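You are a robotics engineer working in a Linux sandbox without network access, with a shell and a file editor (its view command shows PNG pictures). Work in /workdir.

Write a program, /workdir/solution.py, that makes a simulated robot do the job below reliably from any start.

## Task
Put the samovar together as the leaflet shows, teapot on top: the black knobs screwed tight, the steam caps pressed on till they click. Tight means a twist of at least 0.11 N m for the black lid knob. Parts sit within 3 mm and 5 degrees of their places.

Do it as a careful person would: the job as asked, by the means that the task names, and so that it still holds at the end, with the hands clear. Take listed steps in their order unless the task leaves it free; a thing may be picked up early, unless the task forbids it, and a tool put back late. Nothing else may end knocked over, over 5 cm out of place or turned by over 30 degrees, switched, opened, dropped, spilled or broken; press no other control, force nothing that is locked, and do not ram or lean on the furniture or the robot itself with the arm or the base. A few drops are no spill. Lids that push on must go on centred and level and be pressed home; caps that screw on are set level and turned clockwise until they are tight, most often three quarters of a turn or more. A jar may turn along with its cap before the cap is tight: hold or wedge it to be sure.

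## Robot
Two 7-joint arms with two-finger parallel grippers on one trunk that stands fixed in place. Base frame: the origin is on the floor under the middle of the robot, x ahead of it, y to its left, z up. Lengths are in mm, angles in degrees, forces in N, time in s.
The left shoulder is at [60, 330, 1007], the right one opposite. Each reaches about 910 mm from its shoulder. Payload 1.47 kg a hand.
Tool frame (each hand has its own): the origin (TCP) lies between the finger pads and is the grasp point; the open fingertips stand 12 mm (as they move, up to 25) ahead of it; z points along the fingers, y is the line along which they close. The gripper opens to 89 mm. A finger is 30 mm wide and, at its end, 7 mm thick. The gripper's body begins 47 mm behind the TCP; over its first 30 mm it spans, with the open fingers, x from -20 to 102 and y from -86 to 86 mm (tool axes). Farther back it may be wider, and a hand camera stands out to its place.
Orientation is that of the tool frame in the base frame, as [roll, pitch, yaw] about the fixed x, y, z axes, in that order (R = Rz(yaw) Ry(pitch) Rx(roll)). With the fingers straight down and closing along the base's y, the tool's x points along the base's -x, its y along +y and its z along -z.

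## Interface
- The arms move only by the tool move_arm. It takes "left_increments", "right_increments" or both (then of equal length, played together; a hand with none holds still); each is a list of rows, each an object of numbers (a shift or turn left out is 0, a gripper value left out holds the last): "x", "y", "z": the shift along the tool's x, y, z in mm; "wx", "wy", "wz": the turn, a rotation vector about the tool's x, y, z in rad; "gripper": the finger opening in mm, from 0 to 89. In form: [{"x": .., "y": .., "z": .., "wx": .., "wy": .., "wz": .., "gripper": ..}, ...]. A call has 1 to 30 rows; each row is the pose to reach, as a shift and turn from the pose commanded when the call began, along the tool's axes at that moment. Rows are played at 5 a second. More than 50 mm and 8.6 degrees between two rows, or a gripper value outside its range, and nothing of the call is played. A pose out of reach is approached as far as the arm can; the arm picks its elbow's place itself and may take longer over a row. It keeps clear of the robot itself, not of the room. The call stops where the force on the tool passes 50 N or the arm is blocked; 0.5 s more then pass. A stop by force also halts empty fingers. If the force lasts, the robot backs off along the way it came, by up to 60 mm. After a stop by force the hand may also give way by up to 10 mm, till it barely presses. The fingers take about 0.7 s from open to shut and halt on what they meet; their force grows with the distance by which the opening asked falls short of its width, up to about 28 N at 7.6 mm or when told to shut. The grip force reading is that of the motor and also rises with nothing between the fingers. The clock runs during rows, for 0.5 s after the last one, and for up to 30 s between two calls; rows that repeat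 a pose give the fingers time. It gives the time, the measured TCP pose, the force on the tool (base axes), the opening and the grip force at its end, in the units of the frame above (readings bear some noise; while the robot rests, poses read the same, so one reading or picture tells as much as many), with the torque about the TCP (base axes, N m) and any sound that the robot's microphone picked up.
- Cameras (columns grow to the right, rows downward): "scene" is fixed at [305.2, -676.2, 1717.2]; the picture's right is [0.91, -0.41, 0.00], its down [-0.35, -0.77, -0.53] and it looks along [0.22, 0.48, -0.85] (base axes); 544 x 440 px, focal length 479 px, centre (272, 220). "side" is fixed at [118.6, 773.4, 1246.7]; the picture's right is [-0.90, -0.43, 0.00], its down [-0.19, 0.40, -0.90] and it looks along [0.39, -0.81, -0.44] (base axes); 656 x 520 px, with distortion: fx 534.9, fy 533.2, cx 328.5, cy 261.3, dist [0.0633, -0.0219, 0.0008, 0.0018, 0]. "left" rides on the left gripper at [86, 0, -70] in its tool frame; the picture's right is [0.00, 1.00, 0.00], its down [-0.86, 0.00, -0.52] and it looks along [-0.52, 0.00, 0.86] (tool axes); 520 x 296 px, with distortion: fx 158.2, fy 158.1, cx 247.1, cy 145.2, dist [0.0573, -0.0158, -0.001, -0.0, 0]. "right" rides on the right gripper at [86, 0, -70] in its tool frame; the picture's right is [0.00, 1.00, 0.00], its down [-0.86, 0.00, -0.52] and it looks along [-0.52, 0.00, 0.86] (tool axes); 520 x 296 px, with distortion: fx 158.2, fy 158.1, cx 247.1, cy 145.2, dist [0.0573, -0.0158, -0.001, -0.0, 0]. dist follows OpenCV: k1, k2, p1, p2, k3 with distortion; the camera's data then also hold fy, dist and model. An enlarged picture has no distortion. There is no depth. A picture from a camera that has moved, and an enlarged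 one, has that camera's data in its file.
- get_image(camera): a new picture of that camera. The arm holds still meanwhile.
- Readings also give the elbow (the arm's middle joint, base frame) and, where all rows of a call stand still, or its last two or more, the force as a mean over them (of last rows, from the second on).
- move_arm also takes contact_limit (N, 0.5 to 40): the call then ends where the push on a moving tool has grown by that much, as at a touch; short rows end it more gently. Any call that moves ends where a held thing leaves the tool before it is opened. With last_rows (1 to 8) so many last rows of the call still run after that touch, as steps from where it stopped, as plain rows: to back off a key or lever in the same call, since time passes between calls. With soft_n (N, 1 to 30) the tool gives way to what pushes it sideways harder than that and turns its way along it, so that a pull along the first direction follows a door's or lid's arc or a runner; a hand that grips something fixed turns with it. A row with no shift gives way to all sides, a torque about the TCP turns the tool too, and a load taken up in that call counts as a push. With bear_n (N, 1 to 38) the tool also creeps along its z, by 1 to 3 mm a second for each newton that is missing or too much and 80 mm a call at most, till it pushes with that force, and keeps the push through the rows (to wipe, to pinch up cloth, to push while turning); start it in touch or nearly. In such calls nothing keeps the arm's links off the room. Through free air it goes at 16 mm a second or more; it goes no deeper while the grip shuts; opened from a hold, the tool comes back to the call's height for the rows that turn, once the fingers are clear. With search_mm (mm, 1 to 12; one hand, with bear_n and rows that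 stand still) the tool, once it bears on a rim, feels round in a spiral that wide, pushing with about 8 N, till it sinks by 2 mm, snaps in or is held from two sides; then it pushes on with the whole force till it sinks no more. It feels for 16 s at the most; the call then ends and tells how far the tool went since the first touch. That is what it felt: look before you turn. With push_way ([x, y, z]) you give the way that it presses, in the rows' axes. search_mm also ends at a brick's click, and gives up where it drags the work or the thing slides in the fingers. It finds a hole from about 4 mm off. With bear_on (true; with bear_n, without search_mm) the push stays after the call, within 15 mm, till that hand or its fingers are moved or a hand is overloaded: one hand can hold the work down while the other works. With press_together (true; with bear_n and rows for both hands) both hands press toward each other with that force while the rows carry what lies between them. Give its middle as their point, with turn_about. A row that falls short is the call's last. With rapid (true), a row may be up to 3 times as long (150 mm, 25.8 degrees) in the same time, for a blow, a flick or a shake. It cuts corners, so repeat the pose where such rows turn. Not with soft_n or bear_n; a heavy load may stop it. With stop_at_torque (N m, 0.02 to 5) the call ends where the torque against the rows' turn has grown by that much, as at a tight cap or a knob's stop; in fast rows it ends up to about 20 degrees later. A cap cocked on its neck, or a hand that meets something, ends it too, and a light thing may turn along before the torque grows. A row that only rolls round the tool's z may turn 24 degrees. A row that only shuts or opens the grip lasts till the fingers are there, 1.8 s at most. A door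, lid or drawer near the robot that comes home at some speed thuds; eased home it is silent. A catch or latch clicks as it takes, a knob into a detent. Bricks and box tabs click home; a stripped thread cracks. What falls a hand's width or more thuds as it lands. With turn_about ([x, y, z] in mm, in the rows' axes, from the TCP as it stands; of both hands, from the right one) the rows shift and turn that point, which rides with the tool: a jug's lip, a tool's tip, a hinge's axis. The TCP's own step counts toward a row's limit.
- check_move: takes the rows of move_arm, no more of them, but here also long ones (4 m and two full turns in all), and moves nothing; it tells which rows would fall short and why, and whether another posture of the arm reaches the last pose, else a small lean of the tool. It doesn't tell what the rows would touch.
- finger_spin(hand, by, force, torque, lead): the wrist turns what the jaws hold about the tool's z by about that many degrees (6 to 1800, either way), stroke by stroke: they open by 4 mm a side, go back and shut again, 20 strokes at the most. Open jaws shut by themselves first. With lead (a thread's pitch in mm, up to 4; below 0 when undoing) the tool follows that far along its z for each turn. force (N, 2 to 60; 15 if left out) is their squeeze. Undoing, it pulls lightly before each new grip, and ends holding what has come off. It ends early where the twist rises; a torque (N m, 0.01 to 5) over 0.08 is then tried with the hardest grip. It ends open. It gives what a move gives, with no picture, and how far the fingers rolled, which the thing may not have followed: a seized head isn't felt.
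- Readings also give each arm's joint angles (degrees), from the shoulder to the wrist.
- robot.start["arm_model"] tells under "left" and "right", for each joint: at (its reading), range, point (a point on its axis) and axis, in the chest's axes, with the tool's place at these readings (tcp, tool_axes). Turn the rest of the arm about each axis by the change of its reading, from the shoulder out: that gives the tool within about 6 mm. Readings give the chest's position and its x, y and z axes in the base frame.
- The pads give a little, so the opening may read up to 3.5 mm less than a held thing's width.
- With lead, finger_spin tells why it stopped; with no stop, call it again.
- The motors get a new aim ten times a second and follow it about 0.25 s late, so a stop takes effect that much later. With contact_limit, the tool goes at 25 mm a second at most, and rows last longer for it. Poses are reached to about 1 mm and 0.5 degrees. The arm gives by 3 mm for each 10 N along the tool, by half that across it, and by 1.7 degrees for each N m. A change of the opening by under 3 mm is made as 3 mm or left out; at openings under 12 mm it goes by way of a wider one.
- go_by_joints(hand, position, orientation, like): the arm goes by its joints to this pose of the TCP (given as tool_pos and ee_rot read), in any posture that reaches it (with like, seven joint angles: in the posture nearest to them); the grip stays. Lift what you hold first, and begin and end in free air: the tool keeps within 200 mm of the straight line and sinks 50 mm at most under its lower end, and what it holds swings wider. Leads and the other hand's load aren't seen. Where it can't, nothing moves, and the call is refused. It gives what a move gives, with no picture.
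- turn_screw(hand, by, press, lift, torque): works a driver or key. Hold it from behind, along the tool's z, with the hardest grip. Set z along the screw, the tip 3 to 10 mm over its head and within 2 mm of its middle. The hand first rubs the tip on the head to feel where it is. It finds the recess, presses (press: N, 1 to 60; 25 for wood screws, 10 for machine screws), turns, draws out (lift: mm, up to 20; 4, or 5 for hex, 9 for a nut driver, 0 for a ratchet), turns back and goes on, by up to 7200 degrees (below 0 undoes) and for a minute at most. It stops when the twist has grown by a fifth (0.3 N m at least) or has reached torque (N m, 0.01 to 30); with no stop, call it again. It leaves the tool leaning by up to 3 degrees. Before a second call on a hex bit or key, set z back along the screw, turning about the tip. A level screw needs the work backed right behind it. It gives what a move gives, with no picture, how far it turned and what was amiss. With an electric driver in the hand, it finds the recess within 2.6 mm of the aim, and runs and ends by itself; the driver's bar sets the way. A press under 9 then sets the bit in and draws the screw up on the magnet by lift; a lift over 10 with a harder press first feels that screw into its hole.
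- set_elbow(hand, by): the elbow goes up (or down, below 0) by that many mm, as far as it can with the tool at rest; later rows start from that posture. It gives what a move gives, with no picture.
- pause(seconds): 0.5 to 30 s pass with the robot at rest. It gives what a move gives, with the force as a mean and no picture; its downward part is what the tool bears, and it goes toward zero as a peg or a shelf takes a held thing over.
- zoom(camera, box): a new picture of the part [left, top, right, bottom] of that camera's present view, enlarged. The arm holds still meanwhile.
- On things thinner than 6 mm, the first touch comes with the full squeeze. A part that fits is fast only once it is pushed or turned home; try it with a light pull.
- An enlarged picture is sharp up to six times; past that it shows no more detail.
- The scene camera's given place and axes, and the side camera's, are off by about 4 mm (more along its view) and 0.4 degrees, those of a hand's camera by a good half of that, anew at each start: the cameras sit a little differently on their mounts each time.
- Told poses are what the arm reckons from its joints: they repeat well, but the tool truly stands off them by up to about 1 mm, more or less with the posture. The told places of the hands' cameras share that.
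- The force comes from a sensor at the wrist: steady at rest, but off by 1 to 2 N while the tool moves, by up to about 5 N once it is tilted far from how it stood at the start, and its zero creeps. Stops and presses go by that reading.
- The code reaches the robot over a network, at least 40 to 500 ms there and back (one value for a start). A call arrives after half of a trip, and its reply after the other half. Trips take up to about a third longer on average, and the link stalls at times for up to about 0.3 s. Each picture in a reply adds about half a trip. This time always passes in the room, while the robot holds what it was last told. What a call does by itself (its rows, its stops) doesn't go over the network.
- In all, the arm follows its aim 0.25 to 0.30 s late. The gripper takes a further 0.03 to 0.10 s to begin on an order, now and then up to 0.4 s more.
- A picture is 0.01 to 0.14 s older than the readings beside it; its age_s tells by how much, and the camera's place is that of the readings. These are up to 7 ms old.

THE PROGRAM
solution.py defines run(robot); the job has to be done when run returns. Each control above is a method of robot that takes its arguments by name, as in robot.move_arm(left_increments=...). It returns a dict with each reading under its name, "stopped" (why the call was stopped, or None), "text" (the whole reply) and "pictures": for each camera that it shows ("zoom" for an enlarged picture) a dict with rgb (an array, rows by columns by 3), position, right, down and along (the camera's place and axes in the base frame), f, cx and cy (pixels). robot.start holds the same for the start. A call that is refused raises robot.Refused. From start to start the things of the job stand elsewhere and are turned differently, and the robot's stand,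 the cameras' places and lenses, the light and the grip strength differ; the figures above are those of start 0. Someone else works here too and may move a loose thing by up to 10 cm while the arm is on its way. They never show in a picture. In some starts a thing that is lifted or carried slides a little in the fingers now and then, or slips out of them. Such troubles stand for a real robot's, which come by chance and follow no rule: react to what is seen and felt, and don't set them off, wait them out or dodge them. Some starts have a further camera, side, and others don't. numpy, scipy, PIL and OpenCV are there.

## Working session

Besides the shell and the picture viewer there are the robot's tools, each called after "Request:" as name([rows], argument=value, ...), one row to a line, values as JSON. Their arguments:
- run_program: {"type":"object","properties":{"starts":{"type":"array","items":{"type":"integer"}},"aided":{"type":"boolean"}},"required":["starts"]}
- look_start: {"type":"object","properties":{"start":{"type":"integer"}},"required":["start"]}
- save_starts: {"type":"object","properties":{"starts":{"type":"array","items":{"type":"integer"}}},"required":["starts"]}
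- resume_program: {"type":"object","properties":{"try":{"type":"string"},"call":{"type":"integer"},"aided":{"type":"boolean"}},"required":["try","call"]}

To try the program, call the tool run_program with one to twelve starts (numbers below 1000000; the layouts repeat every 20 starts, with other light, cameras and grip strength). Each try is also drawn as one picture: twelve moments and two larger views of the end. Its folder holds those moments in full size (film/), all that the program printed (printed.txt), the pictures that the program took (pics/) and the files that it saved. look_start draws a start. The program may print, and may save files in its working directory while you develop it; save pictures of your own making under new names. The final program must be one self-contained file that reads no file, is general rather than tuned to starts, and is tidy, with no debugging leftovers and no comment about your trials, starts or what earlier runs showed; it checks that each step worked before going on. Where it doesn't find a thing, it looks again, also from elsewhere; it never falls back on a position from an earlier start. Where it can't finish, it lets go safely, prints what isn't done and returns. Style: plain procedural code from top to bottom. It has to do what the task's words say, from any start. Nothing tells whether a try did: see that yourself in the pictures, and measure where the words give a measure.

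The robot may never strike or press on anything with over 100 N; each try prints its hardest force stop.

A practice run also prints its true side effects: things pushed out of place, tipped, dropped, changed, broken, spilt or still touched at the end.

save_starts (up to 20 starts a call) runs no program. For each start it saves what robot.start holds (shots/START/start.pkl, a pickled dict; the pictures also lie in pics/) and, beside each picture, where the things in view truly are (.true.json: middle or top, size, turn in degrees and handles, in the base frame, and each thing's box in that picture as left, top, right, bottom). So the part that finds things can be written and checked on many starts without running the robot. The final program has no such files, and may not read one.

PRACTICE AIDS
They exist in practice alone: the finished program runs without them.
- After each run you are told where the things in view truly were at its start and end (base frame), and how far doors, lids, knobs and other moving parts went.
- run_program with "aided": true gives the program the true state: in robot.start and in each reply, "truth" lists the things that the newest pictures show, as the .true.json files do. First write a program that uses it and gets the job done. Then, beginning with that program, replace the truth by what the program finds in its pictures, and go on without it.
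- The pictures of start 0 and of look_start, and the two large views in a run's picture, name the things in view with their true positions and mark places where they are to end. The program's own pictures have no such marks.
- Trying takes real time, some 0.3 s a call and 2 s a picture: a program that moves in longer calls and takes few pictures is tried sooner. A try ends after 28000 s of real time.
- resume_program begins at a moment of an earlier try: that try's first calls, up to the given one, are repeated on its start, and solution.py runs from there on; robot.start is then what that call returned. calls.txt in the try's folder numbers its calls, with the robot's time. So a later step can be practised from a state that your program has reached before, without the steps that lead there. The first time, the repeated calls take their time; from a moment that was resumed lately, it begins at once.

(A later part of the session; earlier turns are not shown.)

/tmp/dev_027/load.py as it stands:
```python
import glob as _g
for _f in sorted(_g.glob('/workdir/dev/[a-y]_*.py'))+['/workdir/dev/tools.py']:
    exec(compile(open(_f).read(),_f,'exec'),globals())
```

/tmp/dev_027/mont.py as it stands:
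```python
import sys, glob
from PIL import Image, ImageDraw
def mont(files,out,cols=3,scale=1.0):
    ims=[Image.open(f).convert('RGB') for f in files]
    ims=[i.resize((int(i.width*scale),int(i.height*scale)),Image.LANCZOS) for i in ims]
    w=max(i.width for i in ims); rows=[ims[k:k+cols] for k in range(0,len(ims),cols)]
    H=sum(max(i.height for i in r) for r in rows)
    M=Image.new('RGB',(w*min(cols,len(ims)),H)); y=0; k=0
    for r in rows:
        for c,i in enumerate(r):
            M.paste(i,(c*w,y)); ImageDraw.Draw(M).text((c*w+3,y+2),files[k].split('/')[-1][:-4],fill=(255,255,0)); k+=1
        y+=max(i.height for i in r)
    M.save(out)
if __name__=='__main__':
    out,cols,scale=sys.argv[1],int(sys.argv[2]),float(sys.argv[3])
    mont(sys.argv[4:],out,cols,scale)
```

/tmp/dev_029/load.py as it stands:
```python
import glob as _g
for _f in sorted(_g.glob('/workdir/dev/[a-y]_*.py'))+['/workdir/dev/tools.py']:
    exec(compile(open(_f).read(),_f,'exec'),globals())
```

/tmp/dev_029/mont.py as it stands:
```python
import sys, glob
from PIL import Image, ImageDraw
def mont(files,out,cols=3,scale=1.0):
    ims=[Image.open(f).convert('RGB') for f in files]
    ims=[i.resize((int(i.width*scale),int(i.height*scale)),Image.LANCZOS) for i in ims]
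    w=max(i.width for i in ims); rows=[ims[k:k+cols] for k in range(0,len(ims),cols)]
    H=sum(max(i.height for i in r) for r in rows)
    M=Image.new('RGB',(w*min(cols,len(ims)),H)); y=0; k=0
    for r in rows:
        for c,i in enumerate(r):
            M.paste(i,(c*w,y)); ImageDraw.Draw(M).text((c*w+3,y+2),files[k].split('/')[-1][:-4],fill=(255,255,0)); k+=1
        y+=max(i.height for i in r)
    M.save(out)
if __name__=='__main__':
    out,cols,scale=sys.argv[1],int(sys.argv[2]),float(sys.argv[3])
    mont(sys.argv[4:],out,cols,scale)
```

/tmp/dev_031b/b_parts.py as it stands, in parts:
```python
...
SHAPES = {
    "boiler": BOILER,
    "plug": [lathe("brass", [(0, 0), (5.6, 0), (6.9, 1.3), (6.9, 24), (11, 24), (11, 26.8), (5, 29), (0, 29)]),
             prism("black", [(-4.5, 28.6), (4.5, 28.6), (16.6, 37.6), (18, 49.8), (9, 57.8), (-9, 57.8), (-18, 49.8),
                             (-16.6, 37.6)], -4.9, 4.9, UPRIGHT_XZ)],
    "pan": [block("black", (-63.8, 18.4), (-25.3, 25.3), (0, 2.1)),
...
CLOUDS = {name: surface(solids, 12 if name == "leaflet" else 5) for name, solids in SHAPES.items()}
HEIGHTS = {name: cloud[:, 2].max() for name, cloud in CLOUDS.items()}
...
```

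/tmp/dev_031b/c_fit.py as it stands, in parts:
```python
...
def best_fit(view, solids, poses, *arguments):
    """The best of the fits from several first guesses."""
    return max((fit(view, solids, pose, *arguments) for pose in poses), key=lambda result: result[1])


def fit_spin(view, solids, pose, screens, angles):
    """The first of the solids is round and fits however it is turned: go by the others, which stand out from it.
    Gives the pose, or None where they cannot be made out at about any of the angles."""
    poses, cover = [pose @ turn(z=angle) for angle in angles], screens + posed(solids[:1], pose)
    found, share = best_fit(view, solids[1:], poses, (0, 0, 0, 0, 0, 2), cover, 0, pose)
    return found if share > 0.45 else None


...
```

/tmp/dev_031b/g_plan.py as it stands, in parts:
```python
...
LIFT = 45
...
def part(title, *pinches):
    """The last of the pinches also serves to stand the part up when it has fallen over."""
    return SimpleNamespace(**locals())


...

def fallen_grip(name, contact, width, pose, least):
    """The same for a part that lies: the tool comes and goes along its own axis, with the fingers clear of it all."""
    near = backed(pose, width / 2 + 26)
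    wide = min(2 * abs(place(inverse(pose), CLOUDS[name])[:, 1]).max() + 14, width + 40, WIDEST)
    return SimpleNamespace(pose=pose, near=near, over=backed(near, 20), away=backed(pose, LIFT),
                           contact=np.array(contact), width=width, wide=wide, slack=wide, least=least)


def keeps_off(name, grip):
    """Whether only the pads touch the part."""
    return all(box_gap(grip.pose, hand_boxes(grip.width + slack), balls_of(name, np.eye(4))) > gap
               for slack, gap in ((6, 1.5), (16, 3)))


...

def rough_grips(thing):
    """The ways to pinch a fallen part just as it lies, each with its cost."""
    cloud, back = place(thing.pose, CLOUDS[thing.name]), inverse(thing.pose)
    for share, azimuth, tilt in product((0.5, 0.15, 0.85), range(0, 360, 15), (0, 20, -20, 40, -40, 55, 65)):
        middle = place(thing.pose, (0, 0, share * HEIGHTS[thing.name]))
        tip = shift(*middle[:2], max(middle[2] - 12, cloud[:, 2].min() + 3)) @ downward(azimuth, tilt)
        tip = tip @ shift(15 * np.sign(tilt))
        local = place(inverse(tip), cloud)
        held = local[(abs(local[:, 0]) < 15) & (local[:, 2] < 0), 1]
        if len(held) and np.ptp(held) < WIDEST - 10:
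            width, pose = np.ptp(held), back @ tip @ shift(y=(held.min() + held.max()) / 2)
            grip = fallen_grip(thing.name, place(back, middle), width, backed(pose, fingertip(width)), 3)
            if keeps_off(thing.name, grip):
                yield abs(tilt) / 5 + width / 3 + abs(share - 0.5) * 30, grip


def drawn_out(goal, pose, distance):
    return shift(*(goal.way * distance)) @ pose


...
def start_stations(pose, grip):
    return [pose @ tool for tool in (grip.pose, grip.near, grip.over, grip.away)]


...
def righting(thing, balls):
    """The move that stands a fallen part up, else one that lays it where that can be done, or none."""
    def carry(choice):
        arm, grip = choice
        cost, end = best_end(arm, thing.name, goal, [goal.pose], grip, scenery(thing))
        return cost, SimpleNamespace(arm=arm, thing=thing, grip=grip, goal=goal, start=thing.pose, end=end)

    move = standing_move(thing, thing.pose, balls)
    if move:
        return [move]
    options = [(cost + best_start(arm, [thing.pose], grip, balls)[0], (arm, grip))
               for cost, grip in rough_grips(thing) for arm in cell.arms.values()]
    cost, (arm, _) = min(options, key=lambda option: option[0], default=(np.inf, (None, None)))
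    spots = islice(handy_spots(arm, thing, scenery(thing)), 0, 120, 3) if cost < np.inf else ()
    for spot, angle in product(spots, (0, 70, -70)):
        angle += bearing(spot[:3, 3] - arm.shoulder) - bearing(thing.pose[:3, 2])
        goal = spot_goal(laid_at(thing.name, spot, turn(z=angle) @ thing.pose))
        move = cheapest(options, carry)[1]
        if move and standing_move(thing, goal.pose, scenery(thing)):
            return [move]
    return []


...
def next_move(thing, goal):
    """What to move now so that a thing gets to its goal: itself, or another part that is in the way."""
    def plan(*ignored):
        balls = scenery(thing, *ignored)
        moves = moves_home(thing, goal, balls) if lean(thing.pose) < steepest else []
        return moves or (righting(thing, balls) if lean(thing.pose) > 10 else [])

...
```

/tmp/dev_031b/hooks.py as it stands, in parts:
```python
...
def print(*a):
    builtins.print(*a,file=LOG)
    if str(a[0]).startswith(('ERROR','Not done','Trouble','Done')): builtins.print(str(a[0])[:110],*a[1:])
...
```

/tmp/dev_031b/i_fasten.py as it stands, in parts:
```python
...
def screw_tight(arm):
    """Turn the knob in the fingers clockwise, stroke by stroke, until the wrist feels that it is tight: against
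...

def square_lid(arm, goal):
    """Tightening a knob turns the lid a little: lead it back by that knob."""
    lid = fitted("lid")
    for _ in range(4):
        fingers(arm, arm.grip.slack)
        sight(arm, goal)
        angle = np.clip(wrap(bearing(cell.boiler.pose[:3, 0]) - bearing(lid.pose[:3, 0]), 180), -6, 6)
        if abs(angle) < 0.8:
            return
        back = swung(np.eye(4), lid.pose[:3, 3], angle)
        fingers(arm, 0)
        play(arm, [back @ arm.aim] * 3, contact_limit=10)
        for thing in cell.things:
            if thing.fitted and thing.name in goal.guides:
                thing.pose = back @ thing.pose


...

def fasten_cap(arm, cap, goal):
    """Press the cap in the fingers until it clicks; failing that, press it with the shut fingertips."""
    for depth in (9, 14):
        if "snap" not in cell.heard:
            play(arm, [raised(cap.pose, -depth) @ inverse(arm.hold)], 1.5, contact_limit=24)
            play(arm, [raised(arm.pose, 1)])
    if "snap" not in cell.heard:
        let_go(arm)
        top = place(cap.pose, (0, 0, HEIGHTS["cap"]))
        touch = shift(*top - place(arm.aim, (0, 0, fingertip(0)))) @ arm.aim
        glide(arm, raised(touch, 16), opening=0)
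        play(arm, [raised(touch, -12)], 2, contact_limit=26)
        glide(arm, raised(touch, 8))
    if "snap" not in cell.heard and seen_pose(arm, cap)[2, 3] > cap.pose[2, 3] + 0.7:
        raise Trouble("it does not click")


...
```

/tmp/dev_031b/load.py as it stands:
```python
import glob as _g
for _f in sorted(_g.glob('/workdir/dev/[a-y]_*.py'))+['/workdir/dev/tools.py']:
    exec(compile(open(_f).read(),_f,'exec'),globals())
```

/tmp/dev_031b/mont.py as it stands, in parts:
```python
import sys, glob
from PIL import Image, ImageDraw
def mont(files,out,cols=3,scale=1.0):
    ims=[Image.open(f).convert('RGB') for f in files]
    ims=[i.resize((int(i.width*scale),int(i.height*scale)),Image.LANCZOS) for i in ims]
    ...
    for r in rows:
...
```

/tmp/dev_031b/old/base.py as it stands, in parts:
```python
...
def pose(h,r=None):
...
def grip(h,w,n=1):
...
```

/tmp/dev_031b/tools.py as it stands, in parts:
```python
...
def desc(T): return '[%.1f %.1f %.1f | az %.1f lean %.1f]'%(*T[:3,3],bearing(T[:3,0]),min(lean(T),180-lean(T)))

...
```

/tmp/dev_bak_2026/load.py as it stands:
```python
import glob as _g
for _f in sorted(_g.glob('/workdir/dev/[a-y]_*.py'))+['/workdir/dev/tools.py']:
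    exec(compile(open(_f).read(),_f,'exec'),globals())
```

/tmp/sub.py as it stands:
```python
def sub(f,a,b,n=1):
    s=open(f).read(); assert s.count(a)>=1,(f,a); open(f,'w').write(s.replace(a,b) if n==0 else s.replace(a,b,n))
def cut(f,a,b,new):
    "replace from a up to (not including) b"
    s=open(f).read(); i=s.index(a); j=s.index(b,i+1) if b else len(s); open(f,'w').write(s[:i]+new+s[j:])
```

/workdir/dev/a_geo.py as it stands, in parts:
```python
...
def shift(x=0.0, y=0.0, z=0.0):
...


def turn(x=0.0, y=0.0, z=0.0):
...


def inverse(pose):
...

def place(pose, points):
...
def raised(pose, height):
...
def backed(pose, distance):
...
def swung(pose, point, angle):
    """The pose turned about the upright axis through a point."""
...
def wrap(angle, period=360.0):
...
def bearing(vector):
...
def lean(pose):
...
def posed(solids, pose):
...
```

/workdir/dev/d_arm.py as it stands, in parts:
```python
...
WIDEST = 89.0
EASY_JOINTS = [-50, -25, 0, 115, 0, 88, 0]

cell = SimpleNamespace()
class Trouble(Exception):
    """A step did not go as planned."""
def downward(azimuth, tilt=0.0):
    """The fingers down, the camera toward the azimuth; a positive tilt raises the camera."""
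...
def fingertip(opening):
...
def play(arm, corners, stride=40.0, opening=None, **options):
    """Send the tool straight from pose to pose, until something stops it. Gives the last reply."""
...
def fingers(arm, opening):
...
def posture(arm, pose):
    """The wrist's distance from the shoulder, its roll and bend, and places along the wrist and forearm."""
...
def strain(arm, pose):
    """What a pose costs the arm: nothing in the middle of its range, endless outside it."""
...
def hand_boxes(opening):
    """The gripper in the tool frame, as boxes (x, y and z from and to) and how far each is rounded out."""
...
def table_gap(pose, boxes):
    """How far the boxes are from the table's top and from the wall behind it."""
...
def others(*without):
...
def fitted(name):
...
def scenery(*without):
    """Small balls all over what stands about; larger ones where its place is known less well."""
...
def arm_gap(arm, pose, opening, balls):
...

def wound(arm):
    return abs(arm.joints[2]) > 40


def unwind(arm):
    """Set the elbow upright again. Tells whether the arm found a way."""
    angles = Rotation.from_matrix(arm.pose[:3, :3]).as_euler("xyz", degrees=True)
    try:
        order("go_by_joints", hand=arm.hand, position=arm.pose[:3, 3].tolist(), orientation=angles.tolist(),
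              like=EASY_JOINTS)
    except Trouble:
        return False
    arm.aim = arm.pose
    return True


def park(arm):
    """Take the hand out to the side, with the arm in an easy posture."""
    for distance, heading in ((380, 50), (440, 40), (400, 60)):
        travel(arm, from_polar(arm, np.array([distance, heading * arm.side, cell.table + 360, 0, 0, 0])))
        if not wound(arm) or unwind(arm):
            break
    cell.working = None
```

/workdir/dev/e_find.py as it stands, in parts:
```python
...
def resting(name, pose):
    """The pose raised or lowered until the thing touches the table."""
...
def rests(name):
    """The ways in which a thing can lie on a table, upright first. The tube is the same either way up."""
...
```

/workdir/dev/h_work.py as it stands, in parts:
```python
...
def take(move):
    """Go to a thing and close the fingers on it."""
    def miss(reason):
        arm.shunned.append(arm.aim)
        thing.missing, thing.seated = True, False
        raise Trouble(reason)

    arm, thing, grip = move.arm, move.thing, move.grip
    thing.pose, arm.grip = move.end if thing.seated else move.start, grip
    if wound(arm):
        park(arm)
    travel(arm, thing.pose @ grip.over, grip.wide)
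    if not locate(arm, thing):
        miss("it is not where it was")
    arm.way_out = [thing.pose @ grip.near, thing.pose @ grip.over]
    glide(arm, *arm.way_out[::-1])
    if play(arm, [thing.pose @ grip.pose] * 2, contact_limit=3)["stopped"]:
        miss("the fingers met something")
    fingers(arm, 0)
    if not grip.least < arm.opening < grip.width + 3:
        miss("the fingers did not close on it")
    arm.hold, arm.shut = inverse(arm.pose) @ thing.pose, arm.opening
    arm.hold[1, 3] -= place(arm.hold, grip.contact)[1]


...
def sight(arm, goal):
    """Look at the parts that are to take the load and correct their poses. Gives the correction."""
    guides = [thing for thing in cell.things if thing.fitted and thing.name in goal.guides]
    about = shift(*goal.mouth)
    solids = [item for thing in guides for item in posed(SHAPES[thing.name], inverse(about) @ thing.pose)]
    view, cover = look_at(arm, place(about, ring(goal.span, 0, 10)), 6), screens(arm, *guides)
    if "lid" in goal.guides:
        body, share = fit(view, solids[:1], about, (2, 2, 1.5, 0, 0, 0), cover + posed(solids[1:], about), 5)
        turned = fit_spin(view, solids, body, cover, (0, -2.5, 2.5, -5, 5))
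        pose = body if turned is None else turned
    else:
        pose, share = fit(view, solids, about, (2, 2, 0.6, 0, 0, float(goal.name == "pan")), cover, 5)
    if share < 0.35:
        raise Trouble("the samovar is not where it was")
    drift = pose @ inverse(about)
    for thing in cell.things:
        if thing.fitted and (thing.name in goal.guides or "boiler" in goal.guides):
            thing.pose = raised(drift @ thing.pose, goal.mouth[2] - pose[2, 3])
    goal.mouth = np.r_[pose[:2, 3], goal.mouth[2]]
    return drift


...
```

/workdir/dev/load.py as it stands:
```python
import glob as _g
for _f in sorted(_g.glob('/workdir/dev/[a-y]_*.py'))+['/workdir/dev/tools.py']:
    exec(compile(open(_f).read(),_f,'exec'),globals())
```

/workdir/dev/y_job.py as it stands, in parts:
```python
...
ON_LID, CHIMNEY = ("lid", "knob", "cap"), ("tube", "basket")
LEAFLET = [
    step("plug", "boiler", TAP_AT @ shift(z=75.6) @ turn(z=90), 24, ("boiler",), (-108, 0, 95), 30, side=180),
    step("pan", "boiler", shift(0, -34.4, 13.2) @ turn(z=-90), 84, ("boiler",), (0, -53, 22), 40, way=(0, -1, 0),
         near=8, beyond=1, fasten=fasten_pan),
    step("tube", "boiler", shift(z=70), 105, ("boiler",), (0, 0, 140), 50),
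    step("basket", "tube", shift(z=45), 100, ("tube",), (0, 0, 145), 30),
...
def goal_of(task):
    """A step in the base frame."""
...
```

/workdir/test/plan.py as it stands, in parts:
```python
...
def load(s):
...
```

```bash
cd /workdir; cat > test/stuck.py <<'EOF'
exec(open('dev/load.py').read())
import pickle
st,_=pickle.load(open('runs/039_start141/state_0.pkl','rb')); vars(cell).update(st)
V=pickle.load(open('runs/039_start141/views.pkl','rb'))
p=[v for v in V if v[1]=='examine' and v[2]=='plug'][-1][4]
th=cell.plug; th.pose=p; balls=scenery(th)
print(desc(p),p[:3,2].round(2),cell.boiler.pose[:3,3],cell.top,cell.leaflet.pose[:3,3],bearing(cell.leaflet.pose[:3,0]))
res=[]
for cost,g in rough_grips(th):
    for arm in cell.arms.values():
        S=start_stations(p,g); s=max(strain(arm,t) for t in S)
        tg=min(table_gap(t,hand_boxes(g.wide)) for t in S); ag=min(arm_gap(arm,t,g.wide,balls) for t in S)
        res.append((ag,tg,s,arm.hand,desc(S[0]),(S[0][:3,2]).round(2),g.width,g.wide))
res.sort(key=lambda r:-min(r[0],r[1]))
print(len(res))
for r in [r for r in res if r[2]<np.inf][:6]+res[:4]: print(r)
EOF
python test/stuck.py | cut -c1-220; python dev/mont.py pics/m.png 2 1 runs/039_start141/fit006.jpg
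```

```text
[663.4 -111.0 755.3 | az -104.8 lean 80.2] [-0.95  0.25 -0.17] [544.82 -59.96 740.01] [[ 281. -654.]
 [ 869.  534.]] [ 647.18 -395.31  740.01] 0.16201998729017758
872
(np.float64(-2.8781886910776393), np.float64(4.449029824862464), 5.362711000420812, 'right', '[630.3 -102.3 771.2 | az -15.0 lean 20.0]', array([-0.33,  0.09, -0.94]), np.float64(35.999846437143916), np.float64(50.009563
(np.float64(-4.874717966185154), np.float64(5.624764673397749), 0.0, 'right', '[635.1 -110.8 768.7 | az 90.0 lean 40.0]', array([ 0.  ,  0.64, -0.77]), np.float64(59.83458581380296), np.float64(73.83458581380314))
(np.float64(-5.041029279091122), np.float64(5.624764673397635), 0.0, 'right', '[635.1 -105.7 768.7 | az 90.0 lean 40.0]', array([ 0.  ,  0.64, -0.77]), np.float64(59.83458581380296), np.float64(73.8345858138031))
(np.float64(-5.473274847929353), np.float64(5.524033253984612), 0.0, 'right', '[635.3 -105.8 768.9 | az 75.0 lean 40.0]', array([ 0.17,  0.62, -0.77]), np.float64(58.7629945372903), np.float64(72.77613827513831))
(np.float64(-5.473274847929375), np.float64(5.524033253984612), 0.0, 'right', '[635.3 -105.8 768.9 | az -105.0 lean 40.0]', array([ 0.17,  0.62, -0.77]), np.float64(58.7629945372903), np.float64(72.7761382751383))
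(np.float64(-5.517882322682565), np.float64(5.5240332539844985), 0.0, 'right', '[635.3 -105.8 768.9 | az 75.0 lean 40.0]', array([ 0.17,  0.62, -0.77]), np.float64(58.7629945372903), np.float64(72.77613827513832))
(np.float64(12.975352375776643), np.float64(6.882671882606132), inf, 'left', '[652.1 -96.2 770.7 | az 30.0 lean 40.0]', array([-0.56, -0.32, -0.77]), np.float64(44.84075269523379), np.float64(73.04497639753991))
(np.float64(12.975352375776643), np.float64(6.882671882606132), inf, 'right', '[652.1 -96.2 770.7 | az 30.0 lean 40.0]', array([-0.56, -0.32, -0.77]), np.float64(44.84075269523379), np.float64(73.04497639753991))
(np.float64(9.89482738610462), np.float64(5.441417563933442), inf, 'left', '[649.5 -100.5 771.6 | az -0.0 lean 20.0]', array([-0.34, -0.  , -0.94]), np.float64(32.62279050663419), np.float64(53.26956790761886))
(np.float64(9.89482738610462), np.float64(5.441417563933442), inf, 'right', '[649.5 -100.5 771.6 | az -0.0 lean 20.0]', array([-0.34, -0.  , -0.94]), np.float64(32.62279050663419), np.float64(53.26956790761886))
```

View /workdir/pics/m.png

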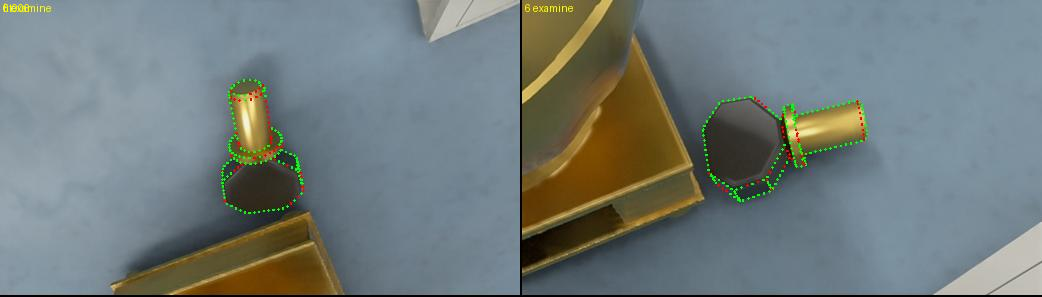

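```bash
cd /workdir; cat > test/near.py <<'EOF'
"""near.py part...: fallen (or upright) right by the boiler; is there a first move?"""
__name__='x'
exec(open('test/plan.py').read())
def case(name,k):
    rng=np.random.default_rng(k*31+len(name)); load(1000+int(rng.integers(20)))
    c=[t for t in cell.things if t.name==name]
    if not c: return None
    th=c[0]
    for task in LEAFLET:
        if task.name==name: break
        c=[t for t in cell.things if t.name==task.name and not t.fitted]
        o=c[0] if c else SimpleNamespace(name=task.name,missing=False,seated=False)
        o.pose=goal_of(task).pose; o.fitted=True
        if not c: cell.things.append(o)
    R=[r for r in rests(name) if lean(r)<140 or name in('teapot lid','crown')]
    while True:
        a=rng.uniform(0,6.28); spot=cell.boiler.pose[:3,3]+rng.uniform(70,140)*np.array([np.cos(a),np.sin(a),0])
        rest=R[rng.integers(len(R))] if rng.uniform()<.3 else R[-1 if len(R)<2 else 1]
        p=resting(name,shift(*spot)@turn(z=rng.uniform(0,360))@rest@shift(*-CLOUDS[name].mean(0)))
        if cKDTree(scenery(th)[:,:3]).query(place(p,CLOUDS[name]))[0].min()>4: break
    th.pose=p; return th,task,spot-cell.boiler.pose[:3,3]
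for name in sys.argv[1:]:
    out=[]; t0=time.time(); n=0
    for k in range(int(os.environ.get('K',12))):
        c=case(name,k)
        if not c: continue
        th,task,d=c; n+=1
        try: next_move(th,goal_of(task))
        except Trouble: out.append('%d:(%d,%d)L%d'%(k,*d[:2],lean(th.pose)))
    print(name,len(out),'of',n,' '.join(out),'%.0fs'%(time.time()-t0),flush=True)
EOF
export OMP_NUM_THREADS=1; (timeout 570 python test/near.py plug cap strainer > /tmp/p1.txt 2>&1 & timeout 570 python test/near.py knob "teapot lid" crown > /tmp/p2.txt 2>&1; wait); cat /tmp/p1.txt /tmp/p2.txt | cut -c1-250
```

```text
plug 1 of 12 7:(65,-63)L0 155s
knob 0 of 12  208s
```

```bash
cd /workdir; python - <<'EOF'
exec(open('/tmp/sub.py').read())
sub('dev/g_plan.py','''    for share, azimuth, tilt in product((0.5, 0.15, 0.85), range(0, 360, 15), (0, 20, -20, 40, -40, 55, 65)):''','''    for share, azimuth, tilt in product((0.5, 0.15, 0.85), range(0, 360, 15), range(-45, 66, 10)):''')
EOF
cat >> test/stuck.py <<'EOF'
t=time.time()
try: m=next_move(th,goal_of(LEAFLET[0])); print(m.arm.hand,desc(m.start@m.grip.pose),desc(m.end),m.grip.width,time.time()-t)
except Trouble as e: print(e,time.time()-t)
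EOF
OMP_NUM_THREADS=1 python test/stuck.py | cut -c1-220 | tail -12
```

```text
1440
(np.float64(0.5991074752494527), np.float64(5.509574115615351), 5.587074389608953, 'right', '[647.1 -100.5 771.0 | az -0.0 lean 15.0]', array([-0.26, -0.  , -0.97]), np.float64(32.622790506634175), np.float64(53.26956790
(np.float64(-3.2384787798305013), np.float64(5.806731864325116), 0.0, 'right', '[635.1 -103.4 768.8 | az -90.0 lean 35.0]', array([ 0.  ,  0.57, -0.82]), np.float64(59.83458581380296), np.float64(73.83458581380302))
(np.float64(-3.238478779830551), np.float64(6.0408618166327415), 0.0, 'right', '[635.3 -98.4 768.9 | az -90.0 lean 35.0]', array([ 0.  ,  0.57, -0.82]), np.float64(59.02872478935592), np.float64(74.1807096483521))
(np.float64(-3.238478779830615), np.float64(5.806731864325116), 0.0, 'right', '[635.1 -108.5 768.8 | az -90.0 lean 35.0]', array([ 0.  ,  0.57, -0.82]), np.float64(59.83458581380296), np.float64(73.83458581380302))
(np.float64(-4.032409573049302), np.float64(6.646738210550211), 0.0, 'right', '[667.8 -109.8 769.8 | az -0.0 lean 5.0]', array([ 0.09, -0.  , -1.  ]), np.float64(15.058189953150418), np.float64(55.05818995315042))
(np.float64(-5.563291608574005), np.float64(5.559163128368141), 0.0, 'right', '[667.4 -112.1 769.7 | az -15.0 lean 5.0]', array([ 0.08, -0.02, -1.  ]), np.float64(13.819543338074297), np.float64(50.26431208399935))
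(np.float64(11.174200462533788), np.float64(7.745506268791132), inf, 'left', '[650.0 -97.5 770.9 | az 30.0 lean 35.0]', array([-0.5 , -0.29, -0.82]), np.float64(44.84075269523379), np.float64(73.04497639754004))
(np.float64(11.174200462533788), np.float64(7.745506268791132), inf, 'right', '[650.0 -97.5 770.9 | az 30.0 lean 35.0]', array([-0.5 , -0.29, -0.82]), np.float64(44.84075269523379), np.float64(73.04497639754004))
(np.float64(8.31942357324205), np.float64(5.229361827549496), inf, 'left', '[652.3 -108.3 772.4 | az -15.0 lean 25.0]', array([-0.41,  0.11, -0.91]), np.float64(21.68299216920034), np.float64(50.181151135274916))
(np.float64(8.31942357324205), np.float64(5.229361827549496), inf, 'right', '[652.3 -108.3 772.4 | az -15.0 lean 25.0]', array([-0.41,  0.11, -0.91]), np.float64(21.68299216920034), np.float64(50.181151135274916))
no hand can take it as it lies and bring it to its place 18.60735249519348
```

```bash
cd /workdir; python - <<'EOF'
exec(open('/tmp/sub.py').read())
cut('dev/g_plan.py','def fallen_grip','def keeps_off','''def fallen_grip(name, contact, width, pose, least, room=40):
    """The same for a part that lies: the tool comes and goes along its own axis, with the fingers clear of it all."""
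    near = backed(pose, width / 2 + 26)
    wide = min(2 * abs(place(inverse(pose), CLOUDS[name])[:, 1]).max() + 14, width + room, WIDEST)
    return SimpleNamespace(pose=pose, near=near, over=backed(near, 20), away=backed(pose, LIFT),
                           contact=np.array(contact), width=width, wide=wide, slack=wide, least=least)


''')
cut('dev/g_plan.py','def rough_grips','def drawn_out','''def rough_grips(thing, roll):
    """The ways to pinch a fallen part just as it lies, with the tool leaning sideways by an angle; with their costs."""
    cloud, back = place(thing.pose, CLOUDS[thing.name]), inverse(thing.pose)
    for share, azimuth, tilt in product((0.5, 0.15, 0.85), range(0, 360, 15), (0, 12, -12, 24, -24, 40, -40, 55, 65)):
        middle = place(thing.pose, (0, 0, share * HEIGHTS[thing.name]))
        tip = shift(*middle[:2], max(middle[2] - 12, cloud[:, 2].min() + 3 + abs(roll) / 2.5))
        tip = tip @ downward(azimuth, tilt) @ turn(x=roll) @ shift(15 * np.sign(tilt))
        local = place(inverse(tip), cloud)
        held = local[(abs(local[:, 0]) < 15) & (local[:, 2] < 0), 1]
        if len(held) and np.ptp(held) < WIDEST - 10 and place(inverse(tip), middle)[2] < -2:
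            width, pose = np.ptp(held), back @ tip @ shift(y=(held.min() + held.max()) / 2)
            grip = fallen_grip(thing.name, place(back, middle), width, backed(pose, fingertip(width)), 3, 16)
            if keeps_off(thing.name, grip):
                yield abs(tilt) / 5 + abs(roll) + width / 3 + abs(share - 0.5) * 30, grip


''')
sub('dev/g_plan.py','''               for cost, grip in rough_grips(thing) for arm in cell.arms.values()]''','''               for roll in (0, 15, -15) for cost, grip in rough_grips(thing, roll) for arm in cell.arms.values()]''')
sub('test/stuck.py','for cost,g in rough_grips(th):','for cost,g in [x for r in (0,15,-15) for x in rough_grips(th,r)]:')
EOF
OMP_NUM_THREADS=1 python test/stuck.py | cut -c1-220 | sed 's/np.float64//g' | sed -n '4,10p;$p'
```

```text
((2.875336508683837), (4.472816061763751), 0.0, 'right', '[655.1 -111.1 774.7 | az 0.0 lean 15.0]', array([-0.  ,  0.26, -0.97]), (22.291091519118893), (38.29109151911889))
((1.642639138419785), (4.38503087770539), 1.6734779320965363, 'right', '[645.7 -112.1 777.0 | az 0.0 lean 19.1]', array([-0.2 ,  0.26, -0.94]), (20.704211454080976), (36.7042114540
((-0.02353793941161797), (3.8154321495188697), 0.0, 'right', '[664.6 -115.2 776.3 | az 0.0 lean 19.1]', array([ 0.2 ,  0.26, -0.94]), (14.411450265459422), (30.411450265459422))
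((-0.4148214828977288), (3.8097501647080207), 4.499786860240079, 'right', '[666.2 -111.2 776.4 | az -45.0 lean 19.1]', array([-0.04, -0.33, -0.94]), (16.662740273312153), (32.66274
((-3.8285768249589367), (-0.9561040246222774), (1.599120329641267), 'right', '[631.0 -107.2 770.5 | az -90.0 lean 42.3]', array([ 0.26,  0.62, -0.74]), (58.820263461850914), np.flo
((-3.9165018939135834), (4.721539777291582), 4.175955480433108, 'right', '[645.6 -99.9 770.6 | az 0.0 lean 12.0]', array([-0.21, -0.  , -0.98]), (31.477431792430536), (47.477431792
((14.308118893477838), (5.178688056030637), inf, 'left', '[652.1 -96.2 770.7 | az 30.0 lean 40.0]', array([-0.56, -0.32, -0.77]), (44.84075269523379), (60.84075269523379))
right [655.1 -111.1 774.7 | az 0.0 lean 15.0] [354.5 -87.4 755.3 | az -156.8 lean 80.2] 22.291091519118893 10.794866800308228
```

```bash
cd /workdir; python - <<'EOF'
exec(open('/tmp/sub.py').read())
sub('dev/d_arm.py','EASY_JOINTS = [-50, -25, 0, 115, 0, 88, 0]','''# A parked arm's upper arm is turned back by about as much as it will turn on the way to the table's middle.
EASY_JOINTS = [-5, -25, -40, 115, -15, 88, 15]''')
cut('dev/d_arm.py','def wound','def unwind','')
sub('dev/d_arm.py','''    """Set the elbow upright again. Tells whether the arm found a way."""''','''    """Go back into the easy posture. Tells whether the arm found a way."""''')
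sub('dev/d_arm.py','        if not wound(arm) or unwind(arm):','        if abs(arm.joints[2] - EASY_JOINTS[2]) < 15 or unwind(arm):')
sub('dev/h_work.py','''    if wound(arm):
''','''    if not -60 < arm.joints[2] < 35:
''')
cut('dev/h_work.py','''    if "lid" in goal.guides:
        body, share''','''    if share < 0.35:''','''    on_lid = "lid" in goal.guides
    body, freedom = (solids[:1], (2, 2, 1.5, 0, 0, 0)) if on_lid else (solids, (2, 2, 0.6, 0, 0, goal.name == "pan"))
    for heights in ([0], [0, -5, 5]):
        pose, share = best_fit(view, body, [raised(about, height) for height in heights], freedom,
                               cover + posed(solids[len(body):], about), 5)
        if share > 0.5:
            break
''')
sub('dev/h_work.py','''        raise Trouble("the samovar is not where it was")
    drift''','''        raise Trouble("the samovar is not where it was")
    turned = fit_spin(view, solids, pose, cover, (0, -2.5, 2.5, -5, 5)) if on_lid else None
    pose = pose if turned is None else turned
    drift''')
cut('dev/i_fasten.py','def square_lid','def fasten_cap','''def lid_error():
    """By how much the lid has to be turned to stand square to the boiler."""
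    return wrap(bearing(cell.boiler.pose[:3, 0]) - bearing(fitted("lid").pose[:3, 0]), 180)


def square_lid(arm, handle, goal):
    """Lead the lid back square to the boiler, by a part that is fast on it and between the fingers."""
    handle.fitted = True
    try:
        for _ in range(4):
            fingers(arm, arm.grip.slack)
            sight(arm, goal)
            if abs(lid_error()) < 0.8:
                return
            back = swung(np.eye(4), fitted("lid").pose[:3, 3], np.clip(lid_error(), -6, 6))
            fingers(arm, 0)
            play(arm, [back @ arm.aim] * 3, contact_limit=10)
            for thing in cell.things:
                if thing.fitted and thing.name in goal.guides:
                    thing.pose = back @ thing.pose
    finally:
        handle.fitted = False


def fasten_knob(arm, knob, goal):
    """Tightening a knob turns the lid a little."""
    screw_tight(arm)
    square_lid(arm, knob, goal)


''')
sub('dev/i_fasten.py','''            play(arm, [raised(arm.pose, 1)])
''','''            play(arm, [raised(arm.pose, 1)])
    if "snap" in cell.heard and abs(lid_error()) > 2:
        square_lid(arm, cap, goal)
''')
EOF
sed -n '/^def sight/,/^def inward/p' dev/h_work.py; grep -n "wound" dev/[a-z]*.py test/m7.py
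cat > /tmp/t.py <<'EOF'
exec(open('dev/load.py').read())
import pickle
V=pickle.load(open('runs/039_start139/views.pkl','rb'))
st,_=pickle.load(open('runs/039_start139/state_7.pkl','rb')); vars(cell).update(st)
for n in (62,66,70):
    v=[x for x in V if x[0]==n][0]; view,about=v[3],v[4]
    guides=[t for t in cell.things if t.fitted and t.name in ON_LID]
    lid=fitted('lid'); ab0=shift(*place(lid.pose,(0,0,15)))
    solids=[i for t in guides for i in posed(SHAPES[t.name],inverse(ab0)@t.pose)]
    cover=view['hand']+[i for t in others(*guides) if t.fitted for i in posed(SHAPES[t.name],t.pose)]
    for hs in ([0],[0,-5,5]):
        p,s=best_fit(view,solids[:1],[raised(about,h) for h in hs],(2,2,1.5,0,0,0),cover+posed(solids[1:],about),5)
        t=fit_spin(view,solids,p,cover,(0,-2.5,2.5,-5,5))
        print(n,hs,desc(p),round(s,2),None if t is None else desc(t))
EOF
python /tmp/t.py
```

```text
def sight(arm, goal):
    """Look at the parts that are to take the load and correct their poses. Gives the correction."""
    guides = [thing for thing in cell.things if thing.fitted and thing.name in goal.guides]
    about = shift(*goal.mouth)
    solids = [item for thing in guides for item in posed(SHAPES[thing.name], inverse(about) @ thing.pose)]
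    view, cover = look_at(arm, place(about, ring(goal.span, 0, 10)), 6), screens(arm, *guides)
    on_lid = "lid" in goal.guides
    body, freedom = (solids[:1], (2, 2, 1.5, 0, 0, 0)) if on_lid else (solids, (2, 2, 0.6, 0, 0, goal.name == "pan"))
    for heights in ([0], [0, -5, 5]):
        pose, share = best_fit(view, body, [raised(about, height) for height in heights], freedom,
                               cover + posed(solids[len(body):], about), 5)
        if share > 0.5:
            break
    if share < 0.35:
        raise Trouble("the samovar is not where it was")
    turned = fit_spin(view, solids, pose, cover, (0, -2.5, 2.5, -5, 5)) if on_lid else None
    pose = pose if turned is None else turned
    drift = pose @ inverse(about)
    for thing in cell.things:
        if thing.fitted and (thing.name in goal.guides or "boiler" in goal.guides):
            thing.pose = raised(drift @ thing.pose, goal.mouth[2] - pose[2, 3])
    goal.mouth = np.r_[pose[:2, 3], goal.mouth[2]]
    return drift


def inward(goal, seat):
62 [0] [547.9 47.4 926.2 | az 0.0 lean 0.0] 0.39 None
62 [0, -5, 5] [547.1 44.6 929.9 | az 0.0 lean 0.0] 0.56 None
66 [0] [546.4 50.0 924.6 | az 0.0 lean 0.0] 0.38 None
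66 [0, -5, 5] [547.8 44.4 928.9 | az 0.0 lean 0.0] 0.67 None
70 [0] [546.1 45.9 919.7 | az 0.0 lean 0.0] 0.44 None
70 [0, -5, 5] [546.1 45.9 919.7 | az 0.0 lean 0.0] 0.44 None
```

```bash
cd /workdir && cat build.sh && ls dev test && wc -l dev/*.py && ls runs | tail -5
```

```text
#!/bin/bash
# build.sh [dev main]: with a dev main, the hooks are added
cd /workdir
if [ -n "$1" ]; then cat dev/[a-y]_*.py dev/tools.py dev/hooks.py "$1" > solution.py; else cat dev/[a-y]_*.py | sed 's/^def assemble(robot):/def run(robot):/' > solution.py; fi
python -m py_compile solution.py && wc -l solution.py
dev:
a_geo.py
b_parts.py
c_fit.py
d_arm.py
e_find.py
f_look.py
g_plan.py
h_work.py
hooks.py
i_fasten.py
load.py
mont.py
old
rect.py
tools.py
y_job.py

test:
cal.py
cands.py
cstat.py
data.py
find.py
fk.py
flip.py
leaf.py
lidturn.py
lying.py
m1.py
m10.py
m11.py
m12.py
m2.py
m3.py
m4.py
m5.py
m6.py
m7.py
m8.py
m9.py
near.py
nearby.py
pan.py
plan.py
refine.py
right.py
sdata.py
see.py
see2.py
sfind.py
shares.py
spin.py
stuck.py
stud.py
table.py
table2.py
table3.py
table4.py
templates.py
   241 dev/a_geo.py
    74 dev/b_parts.py
   193 dev/c_fit.py
   353 dev/d_arm.py
   345 dev/e_find.py
   206 dev/f_look.py
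   335 dev/g_plan.py
   205 dev/h_work.py
    91 dev/hooks.py
   117 dev/i_fasten.py
     3 dev/load.py
    16 dev/mont.py
    27 dev/rect.py
    68 dev/tools.py
   215 dev/y_job.py
  2489 total
039_start142
039_start143
039_start144
039_start145
040_start139
```

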